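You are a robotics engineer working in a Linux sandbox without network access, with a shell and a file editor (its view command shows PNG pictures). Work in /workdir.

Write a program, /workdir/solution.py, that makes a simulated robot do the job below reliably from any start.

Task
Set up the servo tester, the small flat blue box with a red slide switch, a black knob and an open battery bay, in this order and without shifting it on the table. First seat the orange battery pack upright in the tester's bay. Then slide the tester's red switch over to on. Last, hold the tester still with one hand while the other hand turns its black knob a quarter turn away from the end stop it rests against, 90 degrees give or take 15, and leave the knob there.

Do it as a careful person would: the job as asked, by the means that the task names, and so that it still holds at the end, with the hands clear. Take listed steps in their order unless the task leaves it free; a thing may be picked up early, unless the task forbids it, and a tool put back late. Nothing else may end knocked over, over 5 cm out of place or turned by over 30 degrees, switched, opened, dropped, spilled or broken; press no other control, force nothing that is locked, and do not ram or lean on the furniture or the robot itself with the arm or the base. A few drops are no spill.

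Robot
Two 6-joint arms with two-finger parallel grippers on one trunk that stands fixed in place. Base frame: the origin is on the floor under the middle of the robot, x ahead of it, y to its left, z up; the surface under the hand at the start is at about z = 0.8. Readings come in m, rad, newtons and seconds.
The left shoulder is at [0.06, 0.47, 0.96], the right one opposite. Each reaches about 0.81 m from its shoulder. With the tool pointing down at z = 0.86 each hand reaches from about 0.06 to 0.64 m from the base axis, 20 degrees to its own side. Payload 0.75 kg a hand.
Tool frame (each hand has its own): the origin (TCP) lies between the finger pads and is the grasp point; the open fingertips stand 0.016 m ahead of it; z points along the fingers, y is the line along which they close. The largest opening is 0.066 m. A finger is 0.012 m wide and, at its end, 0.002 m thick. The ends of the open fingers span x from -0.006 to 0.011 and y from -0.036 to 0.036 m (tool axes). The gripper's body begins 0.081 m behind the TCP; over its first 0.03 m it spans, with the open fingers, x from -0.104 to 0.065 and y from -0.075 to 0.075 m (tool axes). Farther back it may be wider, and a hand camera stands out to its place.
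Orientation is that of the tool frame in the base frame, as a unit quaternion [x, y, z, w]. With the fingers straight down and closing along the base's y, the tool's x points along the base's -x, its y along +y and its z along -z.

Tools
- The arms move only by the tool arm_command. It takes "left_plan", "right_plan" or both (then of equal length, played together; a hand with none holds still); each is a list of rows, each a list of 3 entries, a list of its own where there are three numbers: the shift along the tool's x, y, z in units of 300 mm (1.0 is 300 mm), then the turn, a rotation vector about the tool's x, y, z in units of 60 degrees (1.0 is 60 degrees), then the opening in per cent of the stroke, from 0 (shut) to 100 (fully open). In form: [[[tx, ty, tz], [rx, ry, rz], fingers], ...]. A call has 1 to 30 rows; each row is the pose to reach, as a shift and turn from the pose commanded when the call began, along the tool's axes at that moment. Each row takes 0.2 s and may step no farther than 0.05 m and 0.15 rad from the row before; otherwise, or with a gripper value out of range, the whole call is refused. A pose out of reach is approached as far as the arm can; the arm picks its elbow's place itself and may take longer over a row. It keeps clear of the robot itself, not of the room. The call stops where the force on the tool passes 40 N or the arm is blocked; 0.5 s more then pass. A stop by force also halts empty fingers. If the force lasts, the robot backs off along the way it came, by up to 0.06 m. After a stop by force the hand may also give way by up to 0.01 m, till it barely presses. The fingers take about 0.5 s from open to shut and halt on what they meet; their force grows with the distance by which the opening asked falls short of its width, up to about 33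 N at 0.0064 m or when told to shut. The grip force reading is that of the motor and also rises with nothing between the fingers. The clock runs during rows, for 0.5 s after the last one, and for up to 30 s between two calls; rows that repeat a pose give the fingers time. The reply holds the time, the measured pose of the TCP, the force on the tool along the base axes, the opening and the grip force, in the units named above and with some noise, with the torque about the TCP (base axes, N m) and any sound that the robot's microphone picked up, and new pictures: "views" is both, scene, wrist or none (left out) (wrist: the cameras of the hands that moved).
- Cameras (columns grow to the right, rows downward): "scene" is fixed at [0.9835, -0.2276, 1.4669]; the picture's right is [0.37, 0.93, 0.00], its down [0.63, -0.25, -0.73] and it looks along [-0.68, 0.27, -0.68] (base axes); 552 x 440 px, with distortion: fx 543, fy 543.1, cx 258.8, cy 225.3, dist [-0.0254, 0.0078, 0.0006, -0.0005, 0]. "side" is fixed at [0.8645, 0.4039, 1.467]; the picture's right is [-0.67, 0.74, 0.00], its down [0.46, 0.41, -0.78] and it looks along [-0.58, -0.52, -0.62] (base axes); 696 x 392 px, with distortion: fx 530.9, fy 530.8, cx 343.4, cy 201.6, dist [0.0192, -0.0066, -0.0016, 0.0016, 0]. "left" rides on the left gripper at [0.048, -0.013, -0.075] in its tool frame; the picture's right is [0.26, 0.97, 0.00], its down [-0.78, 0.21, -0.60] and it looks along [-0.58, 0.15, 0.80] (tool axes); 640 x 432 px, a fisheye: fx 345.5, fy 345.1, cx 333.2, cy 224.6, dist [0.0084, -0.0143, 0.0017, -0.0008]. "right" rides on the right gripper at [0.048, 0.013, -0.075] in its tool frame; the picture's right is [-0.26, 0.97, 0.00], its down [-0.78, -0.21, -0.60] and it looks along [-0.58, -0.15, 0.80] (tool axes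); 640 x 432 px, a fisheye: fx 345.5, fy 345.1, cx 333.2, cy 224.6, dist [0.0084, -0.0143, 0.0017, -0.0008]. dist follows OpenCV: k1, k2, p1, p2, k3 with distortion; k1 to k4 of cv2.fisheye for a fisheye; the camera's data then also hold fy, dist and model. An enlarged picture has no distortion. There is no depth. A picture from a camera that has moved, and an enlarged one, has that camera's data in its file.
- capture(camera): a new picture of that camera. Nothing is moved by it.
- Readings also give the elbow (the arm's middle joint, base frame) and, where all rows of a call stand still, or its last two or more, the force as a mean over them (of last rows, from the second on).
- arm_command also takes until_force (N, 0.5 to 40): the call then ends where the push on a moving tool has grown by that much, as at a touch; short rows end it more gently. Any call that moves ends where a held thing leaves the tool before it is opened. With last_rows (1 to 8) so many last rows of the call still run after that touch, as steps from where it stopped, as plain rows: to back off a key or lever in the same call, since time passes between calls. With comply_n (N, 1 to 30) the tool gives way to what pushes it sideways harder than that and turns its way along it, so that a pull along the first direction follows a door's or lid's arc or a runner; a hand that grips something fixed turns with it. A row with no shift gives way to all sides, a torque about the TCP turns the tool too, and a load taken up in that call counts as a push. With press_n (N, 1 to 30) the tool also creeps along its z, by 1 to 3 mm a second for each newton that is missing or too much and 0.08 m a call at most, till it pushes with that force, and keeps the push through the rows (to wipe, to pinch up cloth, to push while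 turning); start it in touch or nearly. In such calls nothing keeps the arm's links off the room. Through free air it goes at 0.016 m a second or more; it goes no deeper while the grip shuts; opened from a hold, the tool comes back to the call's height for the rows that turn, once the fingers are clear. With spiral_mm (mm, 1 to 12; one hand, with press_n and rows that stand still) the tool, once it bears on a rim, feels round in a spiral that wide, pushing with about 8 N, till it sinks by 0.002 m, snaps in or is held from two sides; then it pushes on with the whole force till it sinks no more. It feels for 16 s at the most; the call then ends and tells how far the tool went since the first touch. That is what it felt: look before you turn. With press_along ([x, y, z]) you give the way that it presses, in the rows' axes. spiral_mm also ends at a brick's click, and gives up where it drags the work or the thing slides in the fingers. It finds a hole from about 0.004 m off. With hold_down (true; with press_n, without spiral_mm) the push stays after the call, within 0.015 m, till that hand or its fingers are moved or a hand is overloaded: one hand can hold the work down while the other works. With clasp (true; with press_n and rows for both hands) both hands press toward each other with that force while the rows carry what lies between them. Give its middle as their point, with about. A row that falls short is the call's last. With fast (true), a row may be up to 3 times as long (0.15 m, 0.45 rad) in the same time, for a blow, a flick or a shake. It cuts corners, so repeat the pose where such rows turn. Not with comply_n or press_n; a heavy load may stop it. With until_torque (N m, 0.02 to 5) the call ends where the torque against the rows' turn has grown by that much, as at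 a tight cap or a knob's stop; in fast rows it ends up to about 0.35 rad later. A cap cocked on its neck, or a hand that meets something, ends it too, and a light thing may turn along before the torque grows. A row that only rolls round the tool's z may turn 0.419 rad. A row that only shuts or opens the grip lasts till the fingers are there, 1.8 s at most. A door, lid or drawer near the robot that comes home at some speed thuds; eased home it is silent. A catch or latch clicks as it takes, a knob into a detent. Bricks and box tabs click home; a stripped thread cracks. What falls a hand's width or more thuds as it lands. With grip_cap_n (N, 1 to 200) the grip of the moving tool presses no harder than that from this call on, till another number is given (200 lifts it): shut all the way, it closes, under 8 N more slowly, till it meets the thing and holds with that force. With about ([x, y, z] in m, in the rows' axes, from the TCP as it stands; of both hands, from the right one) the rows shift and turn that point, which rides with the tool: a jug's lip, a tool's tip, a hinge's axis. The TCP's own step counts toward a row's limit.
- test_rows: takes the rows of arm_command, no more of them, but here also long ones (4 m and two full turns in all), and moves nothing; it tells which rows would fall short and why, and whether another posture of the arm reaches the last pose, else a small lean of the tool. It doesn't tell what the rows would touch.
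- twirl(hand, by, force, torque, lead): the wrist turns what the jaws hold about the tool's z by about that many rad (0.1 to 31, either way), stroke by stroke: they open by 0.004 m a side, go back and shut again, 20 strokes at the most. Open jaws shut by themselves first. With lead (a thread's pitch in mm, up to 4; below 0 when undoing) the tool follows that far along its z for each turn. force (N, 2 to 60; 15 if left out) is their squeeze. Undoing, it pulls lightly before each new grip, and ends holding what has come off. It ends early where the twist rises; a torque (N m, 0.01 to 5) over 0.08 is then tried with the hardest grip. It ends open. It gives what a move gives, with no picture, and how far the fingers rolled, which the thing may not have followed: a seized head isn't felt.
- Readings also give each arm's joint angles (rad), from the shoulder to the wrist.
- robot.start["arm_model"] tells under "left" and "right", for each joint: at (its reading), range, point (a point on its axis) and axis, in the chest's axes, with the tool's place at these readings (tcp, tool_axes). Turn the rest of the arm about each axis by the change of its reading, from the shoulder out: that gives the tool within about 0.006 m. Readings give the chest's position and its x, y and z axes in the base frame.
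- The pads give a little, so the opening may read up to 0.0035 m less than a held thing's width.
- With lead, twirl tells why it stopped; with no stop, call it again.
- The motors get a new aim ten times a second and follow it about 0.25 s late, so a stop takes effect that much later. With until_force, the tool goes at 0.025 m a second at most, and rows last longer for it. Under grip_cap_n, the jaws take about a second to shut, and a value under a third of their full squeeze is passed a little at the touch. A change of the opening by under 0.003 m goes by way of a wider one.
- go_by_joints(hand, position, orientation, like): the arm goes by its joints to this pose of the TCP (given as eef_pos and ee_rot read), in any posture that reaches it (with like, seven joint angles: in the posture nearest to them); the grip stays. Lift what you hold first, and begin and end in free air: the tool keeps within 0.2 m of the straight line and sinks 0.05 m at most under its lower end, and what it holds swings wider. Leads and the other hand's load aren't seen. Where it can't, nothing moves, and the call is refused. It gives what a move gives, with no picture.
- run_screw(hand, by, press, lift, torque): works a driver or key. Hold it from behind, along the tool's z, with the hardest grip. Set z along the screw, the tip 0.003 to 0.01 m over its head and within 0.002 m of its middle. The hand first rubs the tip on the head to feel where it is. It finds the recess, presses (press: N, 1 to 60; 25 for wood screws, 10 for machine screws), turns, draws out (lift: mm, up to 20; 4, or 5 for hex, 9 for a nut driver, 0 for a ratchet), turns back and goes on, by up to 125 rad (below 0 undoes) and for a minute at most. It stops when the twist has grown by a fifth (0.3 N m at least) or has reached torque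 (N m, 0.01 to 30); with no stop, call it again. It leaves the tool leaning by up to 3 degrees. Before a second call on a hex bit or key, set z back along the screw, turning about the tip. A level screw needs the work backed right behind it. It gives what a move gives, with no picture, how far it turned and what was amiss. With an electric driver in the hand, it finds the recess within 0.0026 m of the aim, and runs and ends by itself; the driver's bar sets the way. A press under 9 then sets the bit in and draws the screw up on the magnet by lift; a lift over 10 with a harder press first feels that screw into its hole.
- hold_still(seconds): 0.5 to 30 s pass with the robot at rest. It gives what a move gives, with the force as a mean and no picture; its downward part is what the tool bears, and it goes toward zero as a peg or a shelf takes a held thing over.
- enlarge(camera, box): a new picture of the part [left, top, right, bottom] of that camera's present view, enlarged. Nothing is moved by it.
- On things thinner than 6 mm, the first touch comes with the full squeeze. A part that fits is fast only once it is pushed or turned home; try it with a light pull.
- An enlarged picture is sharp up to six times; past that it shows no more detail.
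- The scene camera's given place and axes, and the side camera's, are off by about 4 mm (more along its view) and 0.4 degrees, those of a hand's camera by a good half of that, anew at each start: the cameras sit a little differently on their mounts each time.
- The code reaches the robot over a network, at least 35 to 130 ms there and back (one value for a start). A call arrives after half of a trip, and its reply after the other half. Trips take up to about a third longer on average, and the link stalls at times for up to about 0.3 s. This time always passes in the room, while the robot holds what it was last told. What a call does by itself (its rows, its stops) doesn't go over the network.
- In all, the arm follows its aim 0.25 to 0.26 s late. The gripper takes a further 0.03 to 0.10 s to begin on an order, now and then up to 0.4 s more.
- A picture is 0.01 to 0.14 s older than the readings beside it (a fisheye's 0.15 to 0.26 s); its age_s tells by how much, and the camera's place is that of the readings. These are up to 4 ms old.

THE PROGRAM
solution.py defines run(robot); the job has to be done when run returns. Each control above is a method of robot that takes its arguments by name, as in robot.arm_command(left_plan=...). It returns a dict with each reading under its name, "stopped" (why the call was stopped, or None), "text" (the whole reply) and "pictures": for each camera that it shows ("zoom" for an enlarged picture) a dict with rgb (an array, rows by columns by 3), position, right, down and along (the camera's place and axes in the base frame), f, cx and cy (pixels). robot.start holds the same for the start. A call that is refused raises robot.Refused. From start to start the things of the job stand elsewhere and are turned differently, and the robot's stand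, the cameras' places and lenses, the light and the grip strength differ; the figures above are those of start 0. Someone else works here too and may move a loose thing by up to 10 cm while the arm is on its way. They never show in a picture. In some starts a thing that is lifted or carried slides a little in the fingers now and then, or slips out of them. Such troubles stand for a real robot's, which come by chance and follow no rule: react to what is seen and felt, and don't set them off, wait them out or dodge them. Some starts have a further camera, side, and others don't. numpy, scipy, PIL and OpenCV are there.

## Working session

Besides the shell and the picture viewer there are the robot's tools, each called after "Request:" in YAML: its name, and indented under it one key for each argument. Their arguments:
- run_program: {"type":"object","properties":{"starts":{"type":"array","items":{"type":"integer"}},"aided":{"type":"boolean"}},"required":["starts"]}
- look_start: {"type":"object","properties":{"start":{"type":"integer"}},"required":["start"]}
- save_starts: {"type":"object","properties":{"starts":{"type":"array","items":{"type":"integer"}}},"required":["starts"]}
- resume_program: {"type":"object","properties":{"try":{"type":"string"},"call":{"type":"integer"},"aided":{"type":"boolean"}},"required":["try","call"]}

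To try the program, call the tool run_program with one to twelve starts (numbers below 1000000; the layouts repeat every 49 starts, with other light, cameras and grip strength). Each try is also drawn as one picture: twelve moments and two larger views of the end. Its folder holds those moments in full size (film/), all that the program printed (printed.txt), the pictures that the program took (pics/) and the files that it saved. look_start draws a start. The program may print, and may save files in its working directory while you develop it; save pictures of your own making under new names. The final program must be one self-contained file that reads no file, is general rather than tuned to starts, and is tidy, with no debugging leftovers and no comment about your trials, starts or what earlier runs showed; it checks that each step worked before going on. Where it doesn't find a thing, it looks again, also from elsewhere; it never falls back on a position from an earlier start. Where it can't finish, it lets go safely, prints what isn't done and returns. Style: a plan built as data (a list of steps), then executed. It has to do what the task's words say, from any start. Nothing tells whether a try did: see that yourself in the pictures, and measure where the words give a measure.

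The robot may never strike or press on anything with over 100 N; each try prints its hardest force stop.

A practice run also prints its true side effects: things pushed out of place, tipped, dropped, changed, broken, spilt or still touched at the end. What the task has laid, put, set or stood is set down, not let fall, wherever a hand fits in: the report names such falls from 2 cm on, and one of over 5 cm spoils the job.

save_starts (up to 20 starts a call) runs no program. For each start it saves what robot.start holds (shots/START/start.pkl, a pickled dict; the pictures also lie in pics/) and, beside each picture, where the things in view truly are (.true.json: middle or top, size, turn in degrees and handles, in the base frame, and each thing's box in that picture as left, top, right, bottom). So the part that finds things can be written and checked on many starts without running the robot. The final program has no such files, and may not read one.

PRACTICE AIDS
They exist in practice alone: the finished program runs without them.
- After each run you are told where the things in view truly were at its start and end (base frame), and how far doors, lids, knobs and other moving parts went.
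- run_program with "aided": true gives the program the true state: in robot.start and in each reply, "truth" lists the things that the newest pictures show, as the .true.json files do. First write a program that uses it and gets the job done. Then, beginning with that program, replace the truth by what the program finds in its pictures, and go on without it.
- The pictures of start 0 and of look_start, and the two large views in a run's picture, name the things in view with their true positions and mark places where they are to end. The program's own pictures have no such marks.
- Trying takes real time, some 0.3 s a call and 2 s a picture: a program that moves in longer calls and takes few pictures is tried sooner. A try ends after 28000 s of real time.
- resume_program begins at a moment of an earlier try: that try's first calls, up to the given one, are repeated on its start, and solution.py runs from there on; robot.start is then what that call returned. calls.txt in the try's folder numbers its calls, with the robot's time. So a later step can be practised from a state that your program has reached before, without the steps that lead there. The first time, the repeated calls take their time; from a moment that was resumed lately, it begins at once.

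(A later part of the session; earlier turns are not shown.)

```bash
cd /workdir; cat dev/arm.py; cat dev/plan.py; cat dev/t_plan.py; cat dev/base.py; cat dev/e2.py; cat dev/dbg.py
```

```text
from vision import *
# ------------------------------------------------------------------ one arm

STROKE = 66 * MM
PAD = np.array([3.5, 0, 10]) * MM       # middle of the finger pads, in the tool frame
TIP = np.array([8.3, 0, 16.3]) * MM     # the fingertips' lowest edge when the tool leans
TRAVEL_HEIGHT, CARRY_HEIGHT = TABLE + 0.115, TABLE + 0.07


class Trouble(Exception):
    """A step cannot go on as it was planned."""


def hand_shape(side, opening):
    """The gripper as spheres in the tool frame: rows of x, y, z and radius."""
    rows = []
    for z in (16.3, 10, 3, -5, -15, -27, -40, -55, -70):
        back = 16.3 - z
        xs = np.linspace(max(-1.3 - 0.356 * back, -25), 8.3 + 0.21 * back + 10 * (z < -35), 3 + (z < -10))
        ys = opening / 2 / MM + np.array([min(0.1 * back, 4), min(2.9 + 0.41 * back, 30)])
        rows += [(x, y * sign, z, 0) for x in xs for y in ys for sign in (-1, 1)]
    rows += [(x, y, -96, 16) for x in (-16, 16) for y in np.linspace(-64, 64, 9)]
    rows += [(0, 0, z, 32) for z in (-130, -165, -200)]
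    rows += [(-55, 0, -130, 20), (-92, 0, -128, 34), (54, 14.5 if side == 'right' else -14.5, -83, 15)]
    return np.array(rows) * MM


def placed(poses, shape):
    return np.einsum('...ij,nj->...ni', poses[..., :3, :3], shape[:, :3]) + poses[..., None, :3, 3]


def clearance(poses, shape, obstacles):
    """Least distance of the shape, at each pose, from the obstacles: pairs of a pose and a box."""
    result = np.full(poses.shape[:-2], np.inf)
    for pose, box in obstacles:
        beyond = np.abs(placed(inv(pose) @ poses, shape) - box.mean(0)) - (box[1] - box[0]) / 2
        distance = norm(np.maximum(beyond, 0), axis=-1) + np.minimum(beyond.max(-1), 0)
        result = np.minimum(result, (distance - shape[:, 3]).min(-1))
    return result


class Linkage:
    """Kinematics in six angles: waist, shoulder, elbow bend, forearm roll, wrist pitch, wrist roll."""

    def __init__(self, start, side):
        model = start['arm_model'][side]
        points = np.array(model['point'])
        self.side = side
        self.shoulder = points[1] + np.round(start['chest position'], 3)
        self.upper, self.fore = norm(points[3] - points[1]), norm(points[5] - points[3])
        self.hand = norm(model['tcp'] - points[5])

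    def wrist(self, poses):
        return poses[..., :3, 3] - self.hand * poses[..., :3, 2] - self.shoulder

    def joints(self, poses):
        w = self.wrist(poses)
        d, out = norm(w, axis=-1), unit(w * [1, 1, 0])
        bend = np.arccos(np.clip((d * d - self.upper ** 2 - self.fore ** 2) / (2 * self.upper * self.fore), -1, 1))
        lift = np.arccos(w[..., 2] / d) - np.arcsin(np.clip(self.fore * np.sin(bend) / d, -1, 1))
        c, s = np.cos(lift + bend)[..., None], np.sin(lift + bend)[..., None]
        M = np.stack([c * out - s * UP, np.cross(UP, out), s * out + c * UP], -2) @ poses[..., :3, :3]
        return np.stack([np.arctan2(w[..., 1], w[..., 0]), lift, bend, np.arctan2(M[..., 1, 2], M[..., 0, 2]),
                         np.arccos(np.clip(M[..., 2, 2], -1, 1)), np.arctan2(M[..., 2, 1], -M[..., 2, 0])], -1)

    def forward(self, q):
        upper = turn(UP * q[0]) @ turn([0, q[1], 0])
        fore = upper @ turn([0, q[2], 0])
        R = fore @ Rotation.from_euler('ZYZ', q[3:]).as_matrix()
        return frame(self.shoulder + self.upper * upper[:, 2] + self.fore * fore[:, 2] + self.hand * R[:, 2], R)

    def jacobian(self, q):
        T = self.forward(q)
        nudged = [self.forward(q + step) for step in np.eye(6) * 1e-5]
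        return np.array([np.r_[U[:3, 3] - T[:3, 3], rotvec(U[:3, :3] @ T[:3, :3].T)] for U in nudged]).T / 1e-5

    def outward(self, point):
        return heading(point - self.shoulder)

    def strain(self, poses):
        """How awkward each pose is for the arm; infinite near a joint's end or a straight joint."""
        _, lift, bend, roll, pitch, spin = np.moveaxis(self.joints(poses), -1, 0)
        tilt = np.arccos(np.clip(-poses[..., 2, 2], -1, 1))
        fine = (lift < 1.37) & (bend > 0.4) & (bend < 2.6) & (np.abs(roll) < 1.7)
        fine &= (pitch > 0.3) & (pitch < 2.05) & (np.abs(spin) < 2.75)
        cost = (tilt ** 2 + 8 * np.maximum(0.9 - bend, 0) ** 2 + 40 * np.maximum(lift - 1.25, 0) ** 2
                + 6 * np.maximum(0.6 - pitch, 0) ** 2 + 0.03 * spin ** 2)
        return np.where(fine, cost, np.inf)
from arm import *
# ------------------------------------------------------------------ choosing grasps

LEAD = block([0, 36, 42], [20, 44, 26])     # where the plugged-in lead arches over the case
SWITCH_WAY = SWITCH + [[0, 0, 0], [SWITCH_TRAVEL, 0, 0]]
FIXTURES = [(np.eye(4), block([500, 0, 750], [2000, 2000, 100])), (np.eye(4), block([0, 0, 860], [420, 1300, 110]))]
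SEAT = frame([BAY.mean(0)[0], BAY.mean(0)[1], BAY_FLOOR + PACK[1, 2]])
KNOB_GRIP = np.r_[KNOB.mean(0)[:2], 28.5 * MM]
SWITCH_GRIP = np.r_[SWITCH.mean(0)[:2], 28 * MM]
PACK_GRIP = np.array([0, 0, 21 * MM])
SPARE = 5 * MM                              # room between each open finger and what it is to grip

Carry = namedtuple('Carry', 'side grasp width goal')
Work = namedtuple('Work', 'side poses holder hold')


def tool_at(point, axes, tool_point=PAD):
    """Tool poses that put a point of the tool on a point in the room."""
    poses = np.tile(np.eye(4), np.broadcast_shapes(np.shape(point)[:-1], axes.shape[:-2]) + (1, 1))
    poses[..., :3, :3], poses[..., :3, 3] = axes, point - axes @ tool_point
    return poses


def raised(poses, height):
    return frame(UP * height) @ poses


def tester_obstacles(tester, without=(), seated=True):
    boxes = [box for box in (CASE, BAY, PLUG, LEAD, KNOB, SWITCH_WAY) if not any(box is b for b in without)]
    return [(tester, box) for box in boxes] + [(tester @ SEAT, PACK)] * seated


def pose_cost(arm, poses, opening, obstacles, wanted, least=2 * MM):
    """Strain plus a price for scant room, at the poses and on the way down to them."""
    cost = np.maximum(arm.strain(poses), arm.strain(raised(poses, 12 * MM)))
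    live = np.isfinite(cost)
    shape = hand_shape(arm.side, opening)
    room = np.min([clearance(raised(poses[live], h), shape, obstacles) for h in (0, 20 * MM)], 0)
    cost[live] += np.where(room < least, np.inf, 3 * np.maximum(1 - room / wanted, 0) ** 2)
    return cost


def pack_grasps():
    """Tool poses in the battery's frame, and the width that each grips."""
    axes = np.array([lean(rad(azimuth), rad(tilt)) for azimuth in (0, 90, 180, 270) for tilt in range(-90, 91, 6)])
    return tool_at(PACK_GRIP, axes), np.abs(axes[:, :, 1]) @ (PACK[1] - PACK[0])


def plan_carry(arms, tester, pack, spots):
    """The first of the fewest, easiest moves that take the battery to its seat, by way of the spots."""
    grasps, widths = pack_grasps()
    seats = [tester @ SEAT @ frame(R=turn(UP * yaw)) for yaw in (0, np.pi)]
    rests = [(PACK[1, 2], np.eye(3))]
    if pack[2, 2] < 0.7:
        level = np.abs(pack[2, :3]).argmax()
        rests.append((PACK[1, level], turn([np.pi / 2, 0, 0] if level else [0, np.pi / 2, 0])))
    places = np.array([pack] + seats + [frame([x, y, TABLE + height], turn(UP * rad(yaw)) @ R) for x, y in spots
                                        for height, R in rests for yaw in range(0, 360, 15)])
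    obstacles = tester_obstacles(tester, seated=False)
    cost = np.zeros((len(places), len(arms), len(grasps)))
    for k, arm in enumerate(arms):
        poses = places[:, None] @ grasps
        cost[:, k] = pose_cost(arm, poses, 48 * MM, obstacles + FIXTURES[1:], 20 * MM, 4 * MM)
        cost[:, k] += np.where(clearance(poses, hand_shape(arm.side, 48 * MM)[::2], FIXTURES[:1]) < 2 * MM, np.inf, 0)
        cost[1:3, k] = np.maximum(cost[1:3, k], arm.strain(raised(poses[1:3], 35 * MM))) * 1.5
    cost = cost.reshape(len(places), -1)
    to_go = np.full(len(places), np.inf)
    to_go[1:3] = 0
    for _ in range(3):
        onward = cost + to_go[:, None]
        to_go[3:] = (cost[3:] + onward.min(0)).min(1) + 2.0
    total = cost[0] + (cost + to_go[:, None])
    place, choice = np.unravel_index(total.argmin(), total.shape)
    if not np.isfinite(total[place, choice]):
        raise Trouble('no hand can bring the battery pack from where it is to the bay')
    k, g = divmod(choice, len(grasps))
    return Carry(arms[k].side, grasps[g], widths[g], None if place < 3 else places[place]), total.min()


def hold_options(arm, tester):
    """Costs and tool poses for pressing the shut fingertips on a free part of the top panel."""
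    points = np.array([(x, y, PANEL / MM) for x in np.linspace(-58, 58, 17) for y in np.linspace(-38, 38, 11)]) * MM
    points = points[(np.abs(points - DISPLAY.mean(0))[:, :2] > [26 * MM, 15 * MM]).any(1)]
    azimuth = arm.outward(tester[:3, 3])
    axes = np.array([lean(azimuth + rad(a), rad(t)) for a in range(-45, 46, 15) for t in (*range(15, 55, 8), 55, 59, 62)])
    poses = tool_at(carry(tester, points)[:, None], axes, TIP)
    cost = pose_cost(arm, poses, 0, tester_obstacles(tester, [CASE]) + FIXTURES, 14 * MM, 5 * MM)
    cost += 0.8 * ((np.abs(points[:, :2]) / CASE[1, :2]) ** 4).sum(1)[:, None]
    return cost.ravel(), poses.reshape(-1, 4, 4)


def switch_options(arm, tester):
    """Costs and tool poses, from off to on, for pinching the switch."""
    options = list(itertools.product((0, 90, 180, 270), (-12, 0, 12), range(-24, 49, 6), (-12, 0, 12)))
    axes = tester[:3, :3] @ np.array([turn(UP * rad(face + skew)) @ turn([rad(bank), 0, 0]) @ lean(0, rad(tilt))
                                      for face, skew, tilt, bank in options])
    way = carry(tester, SWITCH_GRIP + np.outer([0, 1], [SWITCH_TRAVEL, 0, 0]))
    poses = tool_at(way, axes[:, None])
    cost = pose_cost(arm, poses, 14 * MM + 2 * SPARE, tester_obstacles(tester, [CASE, SWITCH_WAY]) + FIXTURES, 8 * MM)
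    return cost.max(1) + [0.4 * (abs(skew) + abs(bank)) / 12 for _, skew, _, bank in options], poses


def knob_options(arm, tester, angle):
    """Costs and tool poses for one stroke of a clockwise turn: all of the angle, half or a third."""
    point = carry(tester, KNOB_GRIP)
    azimuths, tilts = arm.outward(point) + rad(np.arange(-150, 151, 7.5)), rad(np.arange(-24, 49, 4))
    grid = tool_at(point, np.array([[lean(a, t) for a in azimuths] for t in tilts]))
    cost = pose_cost(arm, grid, 25 * MM + 2 * SPARE, tester_obstacles(tester, [CASE, KNOB]) + FIXTURES, 10 * MM)
    costs, poses = [], []
    for strokes in (1, 2, 3):
        part = angle / strokes
        span = int(np.ceil(abs(part) / rad(7.5) - 0.01))
        for i, j in itertools.product(range(len(tilts)), range(len(azimuths) - span)):
            worst = cost[i, j:j + span + 1].max()
            if np.isfinite(worst):
                first = grid[i, j + span if part > 0 else j]
                costs.append(worst + 0.7 * (strokes - 1))
                poses.append([moved(first, spin=-UP * part * s, pivot=point) for s in np.linspace(0, 1, 5)])
    return np.array(costs), np.array(poses)


def hands_apart(side, poses, opening, other_side, other_pose):
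    """Least distance between one hand along its poses, also lifted, and the other hand's shut gripper."""
    mine, theirs = hand_shape(side, opening), hand_shape(other_side, 0)
    points = placed(np.concatenate([poses, raised(poses[[0, -1]], 35 * MM)]), mine)
    distance, nearest = cKDTree(placed(other_pose, theirs)).query(points, 4)
    return (distance - theirs[nearest, 3] - mine[:, 3, None]).min()


def plan_work(arms, tester, options, opening):
    """The easiest pairing of one hand at work with the other hand holding the tester down."""
    best = np.inf, None
    for arm, other in (arms, arms[::-1]):
        work_cost, work = options(arm)
        hold_cost, holds = hold_options(other, tester)
        works, presses = np.argsort(work_cost)[:40], np.argsort(hold_cost)[:400]
        total = work_cost[works][:, None] + hold_cost[presses]
        for index in np.argsort(total, axis=None)[:1500]:
            i, j = np.unravel_index(index, total.shape)
            if total[i, j] >= best[0]:
                break
            apart = hands_apart(arm.side, work[works[i]], opening, other.side, holds[presses[j]])
            cost = total[i, j] + 4 * max(1 - apart / (35 * MM), 0) ** 2
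            if apart > 12 * MM and cost < best[0]:
                best = cost, Work(arm.side, work[works[i]], other.side, holds[presses[j]])
    if best[1] is None:
        raise Trouble('the two hands cannot both reach the tester')
    return best[1], best[0]
from dbg import *
from plan import *
import time
L=json.load(open('../layouts.json')); st=pickle.load(open('../shots/0/start.pkl','rb'))
arms=[Linkage(st,s) for s in('left','right')]; A={a.side:a for a in arms}
def desc(side,T):
    q=A[side].joints(T); return '%s t%2.0f b%.2f s%.2f'%(side[0],np.degrees(np.arccos(-T[2,2])),q[2],q[1])
for s in (sys.argv[1:] or L):
    l=L[s]; T=flat(*l['t'][:2],rad(l['t'][2])); B=flat(*l['b'][:2],rad(l['b'][2]),TABLE+.036); t0=time.time()
    spots=[(x,y) for x in(.36,.42,.48) for y in(-.06,0,.06,.12) if clearance(flat(x,y,0,.82)[None],np.array([[0,0,0,0.]]),[(T,CASE)])[0]>.06]
    o=s+' '
    try:
        c,k=plan_carry(arms,T,B,spots); o+='carry %.1f %s'%(k,desc(c.side,B@c.grasp))
        if c.goal is not None: o+=' via %s'%c.goal[:2,3]; c,k=plan_carry(arms,T,c.goal,spots)
        o+=' > '+min([(A[c.side].strain(X),desc(c.side,X)) for X in [T@SEAT@frame(R=turn(UP*y))@c.grasp for y in(0,np.pi)]])[1]
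    except Trouble as e: o+=' CARRY FAIL'
    for name,opt,op in(('sw',lambda a:switch_options(a,T),.024),('knob',lambda a:knob_options(a,T,rad(90)),.035)):
        try:
            w,k=plan_work(arms,T,opt,op); o+=' | %s %.1f %s %2.0f H %s %s'%(name,k,desc(w.side,w.poses[0]),np.degrees(gap(w.poses[0],w.poses[-1])[1]),desc(w.holder,w.hold),np.round(carry(inv(T)@w.hold,TIP)[:2]*1000).astype(int))
        except Trouble as e: o+=' | %s FAIL'%name
    print(o,'%.0fs'%(time.time()-t0),flush=True)
import numpy as np
import cv2
from scipy.spatial.transform import Rotation

TABLE = 0.8
UP = np.array([0.0, 0.0, 1.0])
rad = np.radians

def frame(p=(0, 0, 0), R=None):
    T = np.eye(4)
    T[:3, 3] = p
    if R is not None:
        T[:3, :3] = R
    return T
def turn(v):
    return Rotation.from_rotvec(v).as_matrix()
def rotvec(R):
    return Rotation.from_matrix(R).as_rotvec()
def carry(T, P):
    return np.asarray(P) @ T[:3, :3].T + T[:3, 3]
def unit(v):
    return v / np.maximum(np.linalg.norm(v, axis=-1, keepdims=True), 1e-12)
def wrap(a):
    return (a + np.pi) % (2 * np.pi) - np.pi
inv = np.linalg.inv
def lean(azimuth, tilt):
    return turn(UP * azimuth) @ turn([0, np.pi - tilt, 0])
def blend(A, B, t):
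    return frame(A[:3, 3] + t * (B[:3, 3] - A[:3, 3]), A[:3, :3] @ turn(t * rotvec(A[:3, :3].T @ B[:3, :3])))
def gap(A, B):
    return np.linalg.norm(A[:3, 3] - B[:3, 3]), np.linalg.norm(rotvec(A[:3, :3].T @ B[:3, :3]))

SHOULDER = {'left': np.array([.06, .47, .96]), 'right': np.array([.06, -.47, .96])}
UPPER, FORE, HAND = .306, .300, .1997
def joints_for(side, T):
    """waist, shoulder, elbow, forearm roll, wrist pitch, wrist roll in geometric terms"""
    w = T[:3, 3] - HAND * T[:3, 2] - SHOULDER[side]
    d = np.linalg.norm(w)
    if d >= UPPER + FORE: return None
    waist = np.arctan2(w[1], w[0])
    bend = np.arccos((d * d - UPPER ** 2 - FORE ** 2) / (2 * UPPER * FORE))
    shoulder = np.arccos(w[2] / d) - np.arcsin(FORE * np.sin(bend) / d)
    M = (turn(UP * waist) @ turn([0, shoulder + bend, 0])).T @ T[:3, :3]
    return np.array([waist, shoulder, bend, np.arctan2(M[1, 2], M[0, 2]), np.arccos(np.clip(M[2, 2], -1, 1)), np.arctan2(M[2, 1], -M[2, 0])])
def pose_for(side, q):
    A = turn(UP * q[0]) @ turn([0, q[1], 0])
    B = A @ turn([0, q[2], 0])
    R = B @ Rotation.from_euler('ZYZ', q[3:]).as_matrix()
    return frame(SHOULDER[side] + UPPER * A[:, 2] + FORE * B[:, 2] + HAND * R[:, 2], R)

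class Hand:
    def __init__(s, robot, side, log):
        s.robot, s.side, s.log = robot, side, log
        s.take(robot.start)
        s.cmd = s.read.copy(); s.cmd[:3,:3]=lean(0,0); s.grip = 100
    def take(s, r):
        s.last = r
        s.read = frame(r[s.side + '_eef_pos'], Rotation.from_quat(r[s.side + '_ee_rot']).as_matrix())
    def play(s, poses, grip=None, rest=2, tag='', **kw):
        if grip is not None: s.grip = grip
        poses = list(poses) + [poses[-1]] * rest
        while poses:
            part, poses = poses[:30], poses[30:]
            rows = []
            for T in part:
                D = inv(s.cmd) @ T
                rows.append([(D[:3, 3] / .3).tolist(), (rotvec(D[:3, :3]) / rad(60)).tolist(), s.grip])
            r = s.robot.arm_command(**{s.side + '_plan': rows}, **kw)
            s.cmd = part[-1].copy(); s.take(r)
            s.log.append(dict(r=r, side=s.side, cmd=s.cmd.copy(), read=s.read.copy(), tag=tag))
            if r['stopped']: print('STOP', r['stopped']); break
        return r
    def line(s, T, step=.03, **kw):
        d, a = gap(s.cmd, T)
        n = int(max(d / step, a / .12)) + 1
        return s.play([blend(s.cmd, T, (k + 1) / n) for k in range(n)], **kw)
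    def swing(s, T, **kw):
        a, b = joints_for(s.side, s.cmd), joints_for(s.side, T)
        n = 1
        while True:
            P = [pose_for(s.side, a + (b - a) * k / n) for k in range(n + 1)]
            g = np.array([gap(P[k], P[k + 1]) for k in range(n)]).max(0)
            if g[0] < .04 and g[1] < .13: break
            n += 1
        return s.play(P[1:], **kw)
    def go(s, T, **kw):
        r = s.robot.go_by_joints(hand=s.side, position=T[:3,3].tolist(), orientation=Rotation.from_matrix(T[:3,:3]).as_quat().tolist())
        s.cmd = T.copy(); s.take(r)
        s.log.append(dict(r=r, side=s.side, cmd=s.cmd.copy(), read=s.read.copy(), tag='go'))
        return r
def radial(side, p):
    return np.arctan2(p[1] - SHOULDER[side][1], p[0] - SHOULDER[side][0])
def box_for(pic, P, margin=8):
    d = np.asarray(P) - pic['position']; z = d @ pic['along']
    x, y = d @ pic['right'] / z, d @ pic['down'] / z
    if pic.get('model') == 'fisheye':
        r = np.hypot(x, y); k = np.arctan(r) / r; x, y = x * k, y * k
    u, v = pic['cx'] + pic['f'] * x, pic['cy'] + pic['f'] * y
    H, W = pic['rgb'].shape[:2]
    return [int(max(0, u.min() - margin)), int(max(0, v.min() - margin)), int(min(W, u.max() + margin)), int(min(H, v.max() + margin))]
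import pickle, itertools
def run(robot):
    log=[]
    H={s:Hand(robot,s,log) for s in ('left','right')}
    rng=np.random.default_rng(1)
    try:
        H['left'].go(frame([.3,.35,1.05],lean(0,0)))
        for side in ('right','left'):
            h=H[side]; sg=1 if side=='right' else -1; az=sg*.9; out=np.array([np.cos(az),np.sin(az),0])
            for k,(r_,z,tilt,daz) in enumerate([(.45,.98,5,30),(.58,.96,20,-30),(.68,.95,40,20),(.755,.95,55,0)]):
                P=frame(np.r_[(SHOULDER[side]+r_*out)[:2],z],lean(az+rad(daz),rad(tilt)))
                q0=joints_for(side,P); print(side,np.round(q0,2))
                if k==0: h.go(P)
                else: h.swing(P,tag='swing')
                for j in range(10):
                    q=q0+rng.choice([-1,1],6)*np.array([.02,.04,.025,.04,.04,.04])
                    h.line(pose_for(side,q),tag='step')
                    if j in(3,7):
                        for t in (1,3):
                            r=robot.hold_still(seconds=t); h.take(r); log.append(dict(r=r,side=side,cmd=h.cmd.copy(),read=h.read.copy(),tag='still'))
            print(robot.test_rows(**{side+'_plan':[[[0,0,0],[0,0,0],100],[[0,0,.15],[0,0,0],100]]})['text'])
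            h.swing(frame([.3,-sg*.35,1.05],lean(0,0)))
    finally:
        pickle.dump(dict(start=robot.start,log=log),open('log.pkl','wb'))
import sys,pickle,json,glob
sys.path.insert(0,'/workdir')
from tile import tile
import numpy as np,cv2
np.set_printoptions(linewidth=200,suppress=True,precision=2)
def draw(V,view,bodies,z=1,reach=.0015):
    im=cv2.resize(view.picture['rgb'][:,:,::-1],None,fx=z,fy=z,interpolation=cv2.INTER_CUBIC).copy()
    for b in bodies:
        for kind,contour,solid in b.parts:
            if kind is None: continue
            P=contour(V.carry(V.inv(b.pose),view.pose[:3,3]))[0]
            w=V.carry(b.pose,P); w=w[~view.hidden(w+V.UP*.0003,bodies,solid)]
            for p in view.project(w):
                if abs(p).max()<3000: cv2.circle(im,tuple(np.round(((p+.5)*z-.5)*16).astype(int).tolist()),16,(255,0,255),-1,cv2.LINE_AA,4)
        for p in V.find_edges(view,b,bodies,reach)[0][:,5:]:
            cv2.circle(im,tuple(np.round(((p+.5)*z-.5)*16).astype(int).tolist()),16,(0,255,0),-1,cv2.LINE_AA,4)
    return im
def rectify(V,view,T,z,box=(-70,70,-50,50),s=6):
    x,y=np.meshgrid(np.arange(box[0],box[1],1/s),np.arange(box[3],box[2],-1/s))
    px=view.project(V.carry(T,np.stack([x,y,0*x+z],-1)*.001))
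    im=view.colours(px)[:,:,::-1].astype(np.uint8).copy()
    for k in range(box[0],box[1],10): cv2.line(im,((k-box[0])*s,0),((k-box[0])*s,2000),(0,255,0) if k else (0,0,255),1)
    for k in range(box[2],box[3],10): cv2.line(im,(0,(box[3]-k)*s),(2000,(box[3]-k)*s),(0,255,0) if k else (0,0,255),1)
    return im
```

View /workdir/start0/pics/000_scene.png

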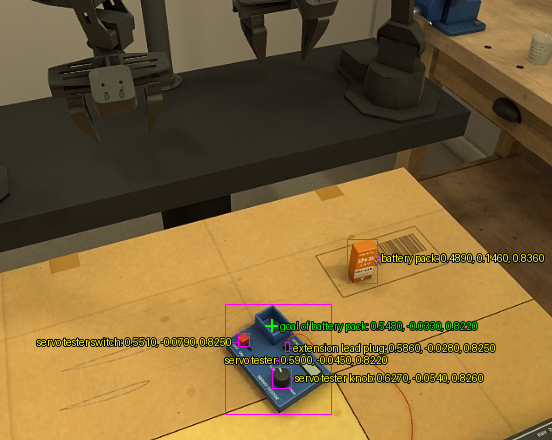

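View /workdir/start0/pics/000_side.png

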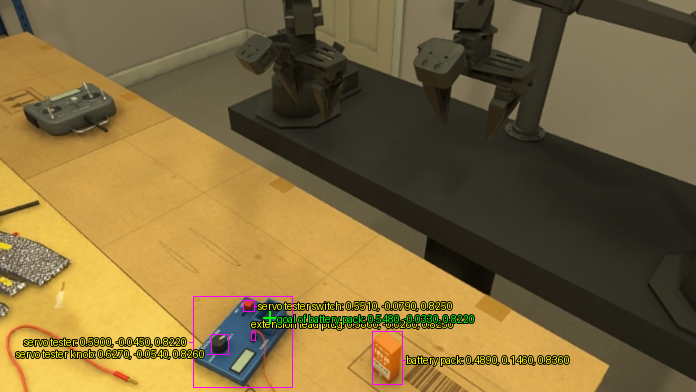

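```bash
cd /workdir; cat dev/a6.py | head -60; cat dev/a7.py | head -60; ls shots/0 shots/0/pics; cat shots/0/pics/*scene*.true.json | head -80; python3 -c "
import json
L=json.load(open('layouts.json'))
for k,v in L.items(): print(k,v)
"; cat runs/005_start8/printed.txt | head -50
```

```text
from dbg import *
import vision as V
from vision import *
def fparts(x,opening):
    # x: Ax,Az,Bx,Bz,Cy,Dx(at z=-25),Ex,Ey(at z=-15)
    rows=[]
    for sg in(-1,1):
        A,B,C,D,E=[np.array([a,sg*(b+opening*500),c])*MM for a,b,c in((x[0],0,x[1]),(x[2],0,x[3]),(x[2],x[4],x[3]),(x[5],x[8],-25),(x[6],x[7],-15))]
        for a,b,n,out in((A,B,8,[0,0,1]),(A,D,14,[0,-sg,0]),(C,E,14,[0,0,1])):
            for s in np.linspace(.12,.88,n): rows.append([a+s*(b-a),unit(b-a),out])
    rows=np.array(rows,float).transpose(1,0,2)
    return [('finger',lambda eye:rows,None)]
x=np.array([-1,16,9,16,1.5,-9.3,18,9.,0])
data=[]
for s in range(0,40):
    d=pickle.load(open(f'../shots/{s}/start.pkl','rb'))
    for c in('left','right'):
        p=d['pictures'][c]; T=frame(d[c+'_eef_pos'],Rotation.from_quat(d[c+'_ee_rot']).as_matrix())
        data.append((c,p,inv(T)@camera_pose(p),d[c+'_opening']))
for c in('left','right'):
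    Ms=np.array([m for cc,p,m,o in data if cc==c]); print(c,'\n',np.round(Ms.mean(0),4).tolist(),Ms.std(0).max())
mount={c:np.mean([m for cc,p,m,o in data if cc==c],0) for c in('left','right')}
T0=frame([0,0,1])
views=[View(p,T0@mount[c],.0025,rad(.25)) for c,p,m,o in data]
for it in range(14):
    Hs=np.eye(9)*1.; gs=np.zeros(9); R=[]
    for v in views:
        B=Body(fparts(x,.066),T0); fit([v],[B],.006 if it<2 else .0025)
        e=find_edges(v,B,[B],.0025 if it<3 else .001)[0]
        if len(e)<30: continue
        P0=B.parts[0][1](0)[0]; idx=[np.argmin(norm(P0-q,axis=1)) for q in e[:,:3]]
        def res(x,d):
            keep=v.pose; v.pose=moved(keep,d[:3],d[3:]); r=((v.project(carry(T0,fparts(x,.066)[0][1](0)[0][idx]))-e[:,5:])*e[:,3:5]).sum(1); v.pose=keep; return r
        r=res(x,np.zeros(6)); w=1/(1+(r/(3 if it<3 else 1))**2)**2
        Jx=np.array([(res(x+.01*k,np.zeros(6))-r)/.01 for k in np.eye(9)]).T; Jd=np.array([(res(x,1e-5*k)-r)/1e-5 for k in np.eye(6)]).T
        Hdd=Jd.T@(Jd*w[:,None])+np.diag(v.spread**-2.); Hxd=Jx.T@(Jd*w[:,None]); gd=Jd.T@(w*r)+v.drift()/v.spread**2
        Hs+=Jx.T@(Jx*w[:,None])-Hxd@inv(Hdd)@Hxd.T; gs+=Jx.T@(w*r)-Hxd@inv(Hdd)@gd; R.append(np.median(abs(r)))
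    x-=np.linalg.solve(Hs,gs); print(x,np.median(R),len(R))
dr=np.array([v.drift() for v in views])*[1e3,1e3,1e3,57,57,57]; print(dr[0::2].mean(0),dr[1::2].mean(0),dr.std(0),abs(dr).max(0))
B=Body(fparts(x,.066),T0)
tile([draw(V,views[k],[B],2)[160:660,200:1150] for k in(0,3)],2)
from dbg import *
import vision as V
from vision import *
from base import joints_for,pose_for
from a2 import jac
D=pickle.load(open('../runs/005_start8/log.pkl','rb')); d=D['start']
T=flat(.377,-.053,rad(-68))
for c in('right','left'):
    p=d['pictures'][c]; Tr=frame(d[c+'_eef_pos'],Rotation.from_quat(d[c+'_ee_rot']).as_matrix())
    v=View(p,camera_pose(p),.003,rad(.15)); print(fit([v],[Body([('finger',finger_outline(d[c+'_opening']),None)],Tr)],.01).tolist(),v.drift()*1000)
    mount=inv(Tr)@v.pose
    rows=[];off=np.zeros(6);prev=None
    for i,e in enumerate(D['log']):
        if e['tag'] in('view','hyst') and e['side']==c:
            p=e['r']['pictures'][c]; v=View(p,moved(e['read'],off[:3],off[3:])@mount,.008,rad(3),e['read'][:3,3])
            t=fit([v],[Body(TESTER_PARTS,T),Body(SWITCH_PARTS,T)],.016)
            tool=v.pose@inv(mount); off=np.r_[tool[:3,3]-e['read'][:3,3],rotvec(tool[:3,:3]@e['read'][:3,:3].T)]
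            k=[1e3,1e3,1e3,57.3,57.3,57.3]
            if e['tag']=='view' or (c=='left' and i>60): print(i,e['tag'],t[0,0],off*k,v.doubt*k)
            if e['tag']=='view' and i not in(17,58,59): rows.append((jac(c,joints_for(c,e['read'])),off))
    A=np.vstack([np.c_[J,np.eye(6)[:,:3],np.eye(6)[:,5]] for J,o in rows]); b=np.concatenate([o for J,o in rows]); w=np.tile([1,1,1,.2,.2,.2],len(rows))/.001
    lam=np.diag(np.r_[np.full(6,1/.03),np.full(3,1/.001),1/.005])
    x=np.linalg.lstsq(np.vstack([A*w[:,None],lam]),np.r_[b*w,np.zeros(10)],rcond=None)[0]
    print('joint offs mrad',x*1000); print((b-A@x).reshape(-1,6)*k)
shots/0:
pics
start.pkl

shots/0/pics:
000_left.json
000_left.png
000_left.true.json
000_right.json
000_right.png
000_right.true.json
000_scene.json
000_scene.png
000_scene.true.json
000_side.json
000_side.png
000_side.true.json
{"time_s": 0.0, "things": [{"name": "battery pack", "centre": [0.489, 0.146, 0.836], "size": [0.034, 0.022, 0.072], "yaw": -95.0, "tilt": 0, "foot_top_z": [0.8, 0.872], "box": [347, 239, 377, 283]}, {"name": "servo tester bay", "top": [0.548, -0.033, 0.822], "size": [0.038, 0.026], "yaw": 14.0}, {"name": "servo tester switch", "centre": [0.551, -0.079, 0.825], "handles": [[0.551, -0.079, 0.826]], "moves": "slides", "axis": [0.97, 0.24, 0.0], "now": 0.0, "shut_open": [0.0, 0.012], "box": [238, 333, 249, 346]}, {"name": "servo tester", "centre": [0.59, -0.045, 0.822], "size": [0.13, 0.09, 0.044], "yaw": 14.0, "tilt": 0, "foot_top_z": [0.8, 0.844], "box": [225, 304, 331, 414]}, {"name": "servo tester knob", "centre": [0.627, -0.054, 0.826], "handles": [[0.627, -0.054, 0.829]], "moves": "turns", "axis": [0.0, 0.0, -1.0], "pivot": [0.627, -0.054, 0.818], "now": -70.0, "shut_open": [-70.0, 70.0], "box": [272, 367, 291, 388]}, {"name":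 "extension lead plug", "centre": [0.586, -0.028, 0.825], "size": [0.007, 0.002, 0.014], "yaw": 14.0, "tilt": 0, "foot_top_z": [0.818, 0.832], "box": [285, 342, 289, 351]}]}0 {'b': [0.489, 0.146, -95.0], 't': [0.59, -0.045, 14.0], 'l': [0.2736, 0.0968, 1.0993], 'r': [0.3143, -0.1627, 1.052], 'lq': [0.0, 1.0, 0.006, -0.003], 'rq': [-0.001, 1.0, -0.005, -0.004]}
1 {'b': [0.42, 0.229, 168.0], 't': [0.49, 0.0, 119.0], 'l': [0.3173, 0.1583, 1.052], 'r': [0.2751, -0.0912, 1.0789], 'lq': [0.001, 1.0, 0.005, -0.003], 'rq': [-0.001, 1.0, -0.006, -0.002]}
2 {'b': [0.394, 0.136, 98.0], 't': [0.506, -0.139, 95.0], 'l': [0.2818, 0.0691, 1.0507], 'r': [0.3555, -0.2208, 1.053], 'lq': [0.001, 1.0, 0.006, -0.004], 'rq': [0.0, 1.0, -0.003, -0.004]}
3 {'b': [0.514, 0.091, 69.0], 't': [0.459, -0.079, -127.0], 'l': [0.2743, 0.0947, 1.077], 'r': [0.3288, -0.1314, 1.0526], 'lq': [0.0, 1.0, 0.005, -0.003], 'rq': [0.0, 1.0, -0.004, -0.003]}
4 {'b': [0.529, 0.154, -133.0], 't': [0.452, -0.005, 99.0], 'l': [0.3136, 0.1663, 1.1158], 'r': [0.2786, -0.0799, 1.0521], 'lq': [0.001, 1.0, 0.004, -0.003], 'rq': [-0.001, 1.0, -0.005, -0.003]}
5 {'b': [0.481, 0.264, -61.0], 't': [0.467, 0.013, 8.0], 'l': [0.3163, 0.1609, 1.089], 'r': [0.2828, -0.062, 1.0512], 'lq': [0.001, 1.0, 0.005, -0.004], 'rq': [-0.001, 1.0, -0.007, -0.003]}
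6 {'b': [0.445, 0.236, 107.0], 't': [0.407, 0.027, -87.0], 'l': [0.2997, 0.1888, 1.0972], 'r': [0.2874, -0.033, 1.0506], 'lq': [0.001, 1.0, 0.004, -0.002], 'rq': [0.0, 1.0, -0.006, -0.004]}
7 {'b': [0.459, 0.14, 125.0], 't': [0.472, -0.099, -102.0], 'l': [0.3272, 0.1362, 1.0519], 'r': [0.319, -0.153, 1.0519], 'lq': [0.0, 1.0, 0.005, -0.004], 'rq': [-0.001, 1.0, -0.005, -0.004]}
8 {'b': [0.507, 0.166, 151.0], 't': [0.377, -0.053, -68.0], 'l': [0.3074, 0.1771, 1.1249], 'r': [0.2801, -0.0741, 1.0522], 'lq': [0.0, 1.0, 0.005, -0.004], 'rq': [-0.001, 1.0, -0.005, -0.003]}
9 {'b': [0.346, 0.279, 162.0], 't': [0.483, -0.095, -75.0], 'l': [0.329, 0.1321, 1.0523], 'r': [0.3367, -0.1088, 1.0517], 'lq': [0.001, 1.0, 0.004, -0.004], 'rq': [-0.001, 1.0, -0.005, -0.003]}
10 {'b': [0.422, 0.283, -141.0], 't': [0.554, -0.102, 7.0], 'l': [0.335, 0.1158, 1.0521], 'r': [0.3133, -0.1652, 1.052], 'lq': [0.001, 1.0, 0.004, -0.003], 'rq': [-0.001, 1.0, -0.004, -0.004]}
11 {'b': [0.516, 0.184, -98.0], 't': [0.566, -0.141, 160.0], 'l': [0.2666, 0.1142, 1.0729], 'r': [0.3156, -0.1615, 1.096], 'lq': [0.001, 1.0, 0.006, -0.004], 'rq': [0.001, 1.0, -0.004, -0.004]}
12 {'b': [0.391, 0.304, -125.0], 't': [0.404, 0.093, -167.0], 'l': [0.3711, 0.3145, 1.0982], 'r': [0.2894, -0.0178, 1.0499], 'lq': [0.001, 1.0, 0.003, -0.004], 'rq': [0.0, 1.0, -0.007, -0.003]}
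13 {'b': [0.491, 0.204, 169.0], 't': [0.563, -0.159, 148.0], 'l': [0.335, 0.1158, 1.0517], 'r': [0.3447, -0.237, 1.0732], 'lq': [0.0, 1.0, 0.005, -0.004], 'rq': [-0.002, 1.0, -0.002, -0.004]}
14 {'b': [0.517, 0.262, 24.0], 't': [0.549, 0.033, -65.0], 'l': [0.3595, 0.214, 1.0514], 'r': [0.2805, -0.0719, 1.0509], 'lq': [0.0, 1.0, 0.005, -0.005], 'rq': [-0.001, 1.0, -0.005, -0.005]}
15 {'b': [0.339, 0.264, -92.0], 't': [0.526, -0.077, 138.0], 'l': [0.3169, 0.1578, 1.0519], 'r': [0.3246, -0.1413, 1.0525], 'lq': [0.0, 1.0, 0.005, -0.004], 'rq': [0.0, 1.0, -0.003, -0.003]}
16 {'b': [0.403, 0.155, -50.0], 't': [0.435, -0.093, -77.0], 'l': [0.267, 0.1143, 1.0829], 'r': [0.3264, -0.1376, 1.0517], 'lq': [0.001, 1.0, 0.005, -0.002], 'rq': [0.0, 1.0, -0.005, -0.003]}
17 {'b': [0.344, 0.122, 100.0], 't': [0.535, -0.175, 0.0], 'l': [0.2824, 0.0642, 1.0506], 'r': [0.3529, -0.2246, 1.0532], 'lq': [0.001, 1.0, 0.006, -0.003], 'rq': [-0.001, 1.0, -0.002, -0.004]}
18 {'b': [0.423, 0.004, 122.0], 't': [0.535, 0.017, -22.0], 'l': [0.3306, 0.1277, 1.0522], 'r': [0.2616, -0.1252, 1.1014], 'lq': [0.001, 1.0, 0.004, -0.003], 'rq': [-0.001, 1.0, -0.004, -0.003]}
19 {'b': [0.349, 0.08, -84.0], 't': [0.477, 0.02, 121.0], 'l': [0.3306, 0.1273, 1.0521], 'r': [0.3221, -0.1471, 1.0525], 'lq': [0.001, 1.0, 0.004, -0.004], 'rq': [-0.001, 1.0, -0.003, -0.004]}
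20 {'b': [0.382, 0.054, 158.0], 't': [0.545, -0.154, -96.0], 'l': [0.2777, 0.0841, 1.051], 'r': [0.2914, -0.2021, 1.1085], 'lq': [0.001, 1.0, 0.006, -0.004], 'rq': [-0.001, 1.0, -0.003, -0.003]}
21 {'b': [0.362, 0.072, -50.0], 't': [0.545, 0.004, -63.0], 'l': [0.3166, 0.1601, 1.0807], 'r': [0.2727, -0.0985, 1.0846], 'lq': [0.0, 1.0, 0.005, -0.004], 'rq': [0.0, 1.0, -0.004, -0.003]}
22 {'b': [0.577, 0.19, -16.0], 't': [0.485, 0.078, -34.0], 'l': [0.3877, 0.3322, 1.0796], 'r': [0.2858, -0.048, 1.0514], 'lq': [0.001, 1.0, 0.003, -0.004], 'rq': [0.0, 1.0, -0.005, -0.003]}
23 {'b': [0.442, 0.251, -86.0], 't': [0.606, 0.059, -121.0], 'l': [0.2703, 0.2288, 1.1461], 'r': [0.2842, -0.0564, 1.0513], 'lq': [0.001, 1.0, 0.003, -0.004], 'rq': [0.0, 1.0, -0.005, -0.003]}
24 {'b': [0.385, 0.126, 172.0], 't': [0.543, -0.053, -133.0], 'l': [0.2697, 0.1067, 1.1018], 'r': [0.3216, -0.1486, 1.0523], 'lq': [0.0, 1.0, 0.005, -0.004], 'rq': [-0.001, 1.0, -0.003, -0.004]}
25 {'b': [0.488, 0.135, 28.0], 't': [0.409, -0.117, -72.0], 'l': [0.2818, 0.0669, 1.0507], 'r': [0.323, -0.1451, 1.0524], 'lq': [0.001, 1.0, 0.006, -0.003], 'rq': [-0.002, 1.0, -0.003, -0.003]}
26 {'b': [0.314, 0.1, -167.0], 't': [0.497, 0.047, 1.0], 'l': [0.3132, 0.1667, 1.0521], 'r': [0.2841, -0.0584, 1.0515], 'lq': [0.001, 1.0, 0.004, -0.003], 'rq': [0.0, 1.0, -0.005, -0.002]}
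27 {'b': [0.58, 0.151, -48.0], 't': [0.456, -0.127, -139.0], 'l': [0.343, 0.6991, 1.0404], 'r': [0.3105, -0.1706, 1.0738], 'lq': [-0.001, 1.0, -0.012, -0.015], 'rq': [-0.001, 1.0, -0.004, -0.003]}
28 {'b': [0.325, 0.14, 162.0], 't': [0.563, -0.138, 65.0], 'l': [0.3342, 0.1181, 1.0513], 'r': [0.3426, -0.2403, 1.103], 'lq': [0.001, 1.0, 0.004, -0.004], 'rq': [-0.001, 1.0, -0.004, -0.004]}
29 {'b': [0.309, 0.111, -13.0], 't': [0.519, -0.163, 178.0], 'l': [0.2873, 0.0407, 1.0509], 'r': [0.2854, -0.2097, 1.1364], 'lq': [0.001, 1.0, 0.006, -0.004], 'rq': [-0.001, 1.0, -0.004, -0.004]}
30 {'b': [0.418, 0.209, 149.0], 't': [0.418, -0.082, -86.0], 'l': [0.2615, 0.126, 1.1134], 'r': [0.316, -0.1592, 1.0518], 'lq': [0.001, 1.0, 0.004, -0.003], 'rq': [0.0, 1.0, -0.005, -0.004]}
31 {'b': [0.438, 0.192, -103.0], 't': [0.527, 0.089, -29.0], 'l': [0.3744, 0.2626, 1.0523], 'r': [0.2819, -0.0655, 1.0519], 'lq': [0.001, 1.0, 0.004, -0.004], 'rq': [0.0, 1.0, -0.005, -0.002]}
32 {'b': [0.326, 0.141, -78.0], 't': [0.559, -0.01, 98.0], 'l': [0.3183, 0.1568, 1.0522], 'r': [0.2757, -0.0901, 1.106], 'lq': [0.0, 1.0, 0.004, -0.004], 'rq': [-0.001, 1.0, -0.006, -0.003]}
33 {'b': [0.558, 0.159, 141.0], 't': [0.407, -0.025, -77.0], 'l': [0.3045, 0.7417, 1.0884], 'r': [0.2796, -0.0766, 1.0717], 'lq': [0.0, 1.0, -0.013, -0.012], 'rq': [0.0, 1.0, -0.005, -0.004]}
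34 {'b': [0.542, 0.12, -162.0], 't': [0.439, 0.005, -3.0], 'l': [0.3192, 0.1536, 1.0521], 'r': [0.2692, -0.1073, 1.1137], 'lq': [0.001, 1.0, 0.005, -0.004], 'rq': [-0.001, 1.0, -0.004, -0.003]}
35 {'b': [0.464, 0.214, -90.0], 't': [0.465, -0.132, 82.0], 'l': [0.2813, 0.0727, 1.0519], 'r': [0.3513, -0.2274, 1.0525], 'lq': [0.001, 1.0, 0.005, -0.003], 'rq': [0.0, 1.0, -0.004, -0.004]}
36 {'b': [0.37, 0.096, -56.0], 't': [0.503, -0.09, -11.0], 'l': [0.2774, 0.0846, 1.0522], 'r': [0.2681, -0.1122, 1.0892], 'lq': [0.001, 1.0, 0.005, -0.003], 'rq': [-0.001, 1.0, -0.005, -0.003]}
37 {'b': [0.314, 0.077, 93.0], 't': [0.569, -0.028, -9.0], 'l': [0.3152, 0.1617, 1.086], 'r': [0.261, -0.1274, 1.0924], 'lq': [0.001, 1.0, 0.004, -0.003], 'rq': [-0.001, 1.0, -0.004, -0.002]}
38 {'b': [0.515, 0.183, -127.0], 't': [0.406, -0.145, -143.0], 'l': [0.3465, 0.6937, 1.0416], 'r': [0.3, -0.1876, 1.0938], 'lq': [0.0, 1.0, -0.01, -0.014], 'rq': [-0.001, 1.0, -0.004, -0.003]}
39 {'b': [0.355, 0.116, -14.0], 't': [0.445, -0.195, -174.0], 'l': [0.2789, 0.08, 1.0513], 'r': [0.4222, -0.2894, 1.0518], 'lq': [0.001, 1.0, 0.005, -0.004], 'rq': [-0.001, 1.0, -0.003, -0.006]}
right [ 0.921  0.453  1.341 -0.     1.261 -0.   ] [0.923, 0.3, 0.0, 1.532, 0.0, 1.272, 0.005] [ -1.2  -0.1 -18.6] [-2.34  1.8  -0.29] [9.9, 15.6, 0.0]
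right [ 0.921  0.564  1.318 -0.     1.085 -0.   ] [0.92, 0.372, 0.0, 1.529, 0.0, 1.082, -0.005] [-2.4 -3.6 -6.5] [-0.75  0.53  0.11] [-7.9, -10.0, 0.5]
right [ 0.808  0.618  1.264  0.328  1.085 -1.115] [0.81, 0.422, 0.0, 1.477, 0.321, 1.082, -1.114] [-3.3 -3.4 -6.4] [-0.88  0.42  0.19] [-13.0, -11.7, -0.4]
right [ 1.034  0.618  1.264 -0.328  1.085  1.115] [1.033, 0.429, 0.0, 1.463, -0.323, 1.091, 1.112] [-1.2 -2.2 -5.6] [-0.83  0.64 -0.11] [-7.8, -15.9, -1.5]
right [ 1.038  0.603  1.242 -0.37   1.02  -2.175] [1.037, 0.431, 0.0, 1.447, -0.368, 1.021, -2.169] [ -1.7  -3.2 -16. ] [-1.58  1.14 -0.38] [-2.8, -4.1, -2.5]
right [ 0.921  0.443  1.663 -0.     0.425  0.   ] [0.922, 0.288, 0.0, 1.861, 0.003, 0.429, -0.005] [ -2.7  -1.8 -22.1] [-2.12  1.49  0.29] [5.3, 8.1, -7.2]
right [ 0.921  0.579  1.625  0.     0.327 -0.   ] [0.922, 0.386, 0.0, 1.836, 0.0, 0.332, -0.002] [-4.4 -4.6 -7.8] [-1.07  0.84  0.11] [-8.9, -10.5, 3.4]
right [ 0.771  0.55   1.662  1.071  0.462 -1.462] [0.771, 0.386, 0.0, 1.861, 1.08, 0.459, -1.477] [ -1.3  -1.4 -16.2] [-1.07  0.97  0.21] [7.2, 8.3, -3.0]
right [ 0.921  0.46   1.932  3.142  0.211 -3.142] [0.911, 0.305, 0.0, 2.128, 3.049, 0.213, -3.054] [ -0.7  -2.9 -20.9] [-1.35  1.77  0.34] [8.1, 10.5, -11.0]
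right 2 [  6.6   0.  -40.9] [ 14.53 -10.    -0.03] [8.4, 8.6, -10.2]
right 4 [  6.5   1.2 -41. ] [14.45 -9.92  0.08] [5.6, 5.3, -9.7]
right 8 [  6.3   3.9 -40.8] [14.49 -9.82  0.27] [9.0, 8.8, -7.6]
right 6 [  6.2   4.5 -40.6] [14.55 -9.94  0.63] [5.5, 10.8, -7.9]
right 4 [  6.3   3.4 -40.3] [14.55 -9.94  0.63] [3.7, 6.9, -5.8]
right 0 [  5.6   0.9 -40.7] [14.14 -9.95  0.23] [2.9, 5.4, -10.6]
right -4 [  5.3  -2.9 -40.6] [14.24 -9.9   0.26] [1.8, 5.5, -8.1]
right 0 [  5.6  -1.6 -40.5] [14.23 -9.88 -0.11] [6.3, 4.4, -10.3]
right 2 [  5.2  -1.3 -40.7] [14.19 -9.89 -0.02] [6.4, 4.3, -9.8]
right 4 [  5.1  -1.1 -37.9] [14.2  -9.99  0.07] [4.4, 7.3, -10.1]
right 8 [  4.6  -1.2 -32.6] [ 14.3  -10.12   0.  ] [8.3, 11.6, -9.1]
right 6 [  4.5  -1.2 -32.5] [ 14.3  -10.12   0.  ] [2.6, 4.0, -5.4]
right 4 [  4.4  -1.1 -32.3] [ 14.44 -10.16   0.02] [4.5, 4.4, -3.7]
right 0 [  5.7  -1.1 -31. ] [ 14.73 -10.32  -0.13] [-2.3, -4.9, 1.5]
right -4 [  7.2  -1.  -29.8] [ 15.31 -10.75   0.03] [-4.5, -8.7, 6.2]
right 0 [  6.7  -1.  -30.3] [ 15.14 -10.72   0.12] [-2.3, -2.3, -1.9]
right 2 [  6.9  -1.  -30.6] [ 14.97 -10.64   0.05] [-6.0, -6.4, -1.0]
right 4 [  9.3  -0.8 -28.4] [ 15.11 -10.68   0.07] [-5.2, -7.6, 0.3]
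right 8 [ 13.1  -1.  -24.6] [ 15.52 -10.83  -0.  ] [-6.6, -11.1, 2.6]
right 6 [ 13.2  -0.9 -24.6] [ 15.52 -10.83  -0.  ] [-3.9, -2.9, 3.3]
right 4 [ 13.2  -0.7 -24.7] [ 15.52 -10.98   0.23] [2.0, 4.6, 4.5]
right 0 [  9.1  -0.7 -29.1] [ 15.18 -10.71   0.02] [3.4, 5.9, 1.8]
right -4 [  6.1  -0.7 -31.5] [ 15.15 -10.67  -0.03] [5.0, 5.0, 0.1]
right 0 [  5.5  -0.5 -32.1] [ 14.82 -10.42   0.13] [-4.9, -5.5, -2.3]
left [-1.026  0.776  0.826  0.     1.452  0.   ] [1.023, 0.586, 0.0, 1.035, 0.0, 1.457, 0.005] [-0.7  4.  -7.9] [1.25 0.76 0.47] [-12.2, 20.9, -4.7]
left [-1.026  0.891  0.765 -0.     1.311  0.   ] [1.023, 0.693, 0.0, 0.988, 0.0, 1.309, 0.0] [-1.7  5.6 -7.5] [1.13 0.69 0.2 ] [-7.9, 13.7, -0.1]
left [-1.121  0.96   0.67   0.295  1.319 -1.014] [1.117, 0.773, 0.0, 0.878, -0.288, 1.318, 1.009] [ -0.4   3.1 -10. ] [ 0.92  0.87 -0.04] [-13.1, 28.7, -4.6]
left [-0.931  0.96   0.67  -0.295  1.319  1.014] [0.934, 0.777, 0.0, 0.873, 0.286, 1.319, -1.011] [-1.6  1.6 -9.8] [ 1.17  0.39 -0.01] [3.8, -5.9, 4.5]
left [-0.927  0.954  0.636 -0.324  1.252 -2.289] [0.929, 0.778, 0.0, 0.843, 0.323, 1.25, 2.285] [ -2.3   1.2 -15.9] [ 1.31  0.87 -0.33] [-0.4, -0.1, 0.6]
left [-1.026  0.703  1.243 -0.     0.585  0.   ] [1.026, 0.555, 0.0, 1.436, -0.007, 0.592, 0.01] [ -0.8   3.3 -28.3] [2.58 1.5  0.39] [11.6, -20.7, -3.7]
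left [-1.026  0.83   1.182 -0.     0.519  0.   ] [1.026, 0.635, 0.0, 1.396, -0.005, 0.527, 0.007] [-3.   6.4 -8.6] [1.31 0.8  0.13] [-9.0, 16.8, 2.6]
left [-1.149  0.795  1.236  0.795  0.553 -1.131] [1.145, 0.634, 0.0, 1.429, -0.78, 0.552, 1.117] [  0.    3.1 -21.6] [ 1.79  1.14 -0.01] [5.9, -11.5, -3.2]
left [-1.026  0.675  1.557  3.142  0.051  3.142] [1.035, 0.525, 0.0, 1.745, -3.037, 0.061, -3.077] [ -3.3  -1.9 -22.7] [-2.59  7.38  5.52] [9.0, -14.1, -8.6]
left 2 [ -3.6  -1.4 -27.7] [-1.8   7.76  5.18] [0.8, -2.3, -6.7]
left 4 [ -3.2   0.4 -26.9] [-1.97  7.69  5.11] [1.3, -3.7, -6.6]
left 8 [ -3.1   4.5 -26.1] [-2.02  7.59  5.13] [0.7, -3.4, -6.5]
left 6 [ -2.9   4.5 -25.6] [-2.02  7.59  5.13] [6.0, -8.3, -5.0]
left 4 [ -3.    3.3 -25.4] [-2.1   7.52  5.24] [5.7, -8.4, -5.8]
left 0 [ -2.9  -0.4 -24.9] [-2.1   7.52  5.24] [3.7, -4.4, -6.9]
left -4 [ -3.   -4.2 -24.7] [-2.07  7.5   5.14] [-1.0, 3.0, -7.5]
left 0 [ -2.4  -2.6 -23.8] [-2.19  7.52  5.06] [0.8, -4.0, -6.1]
```

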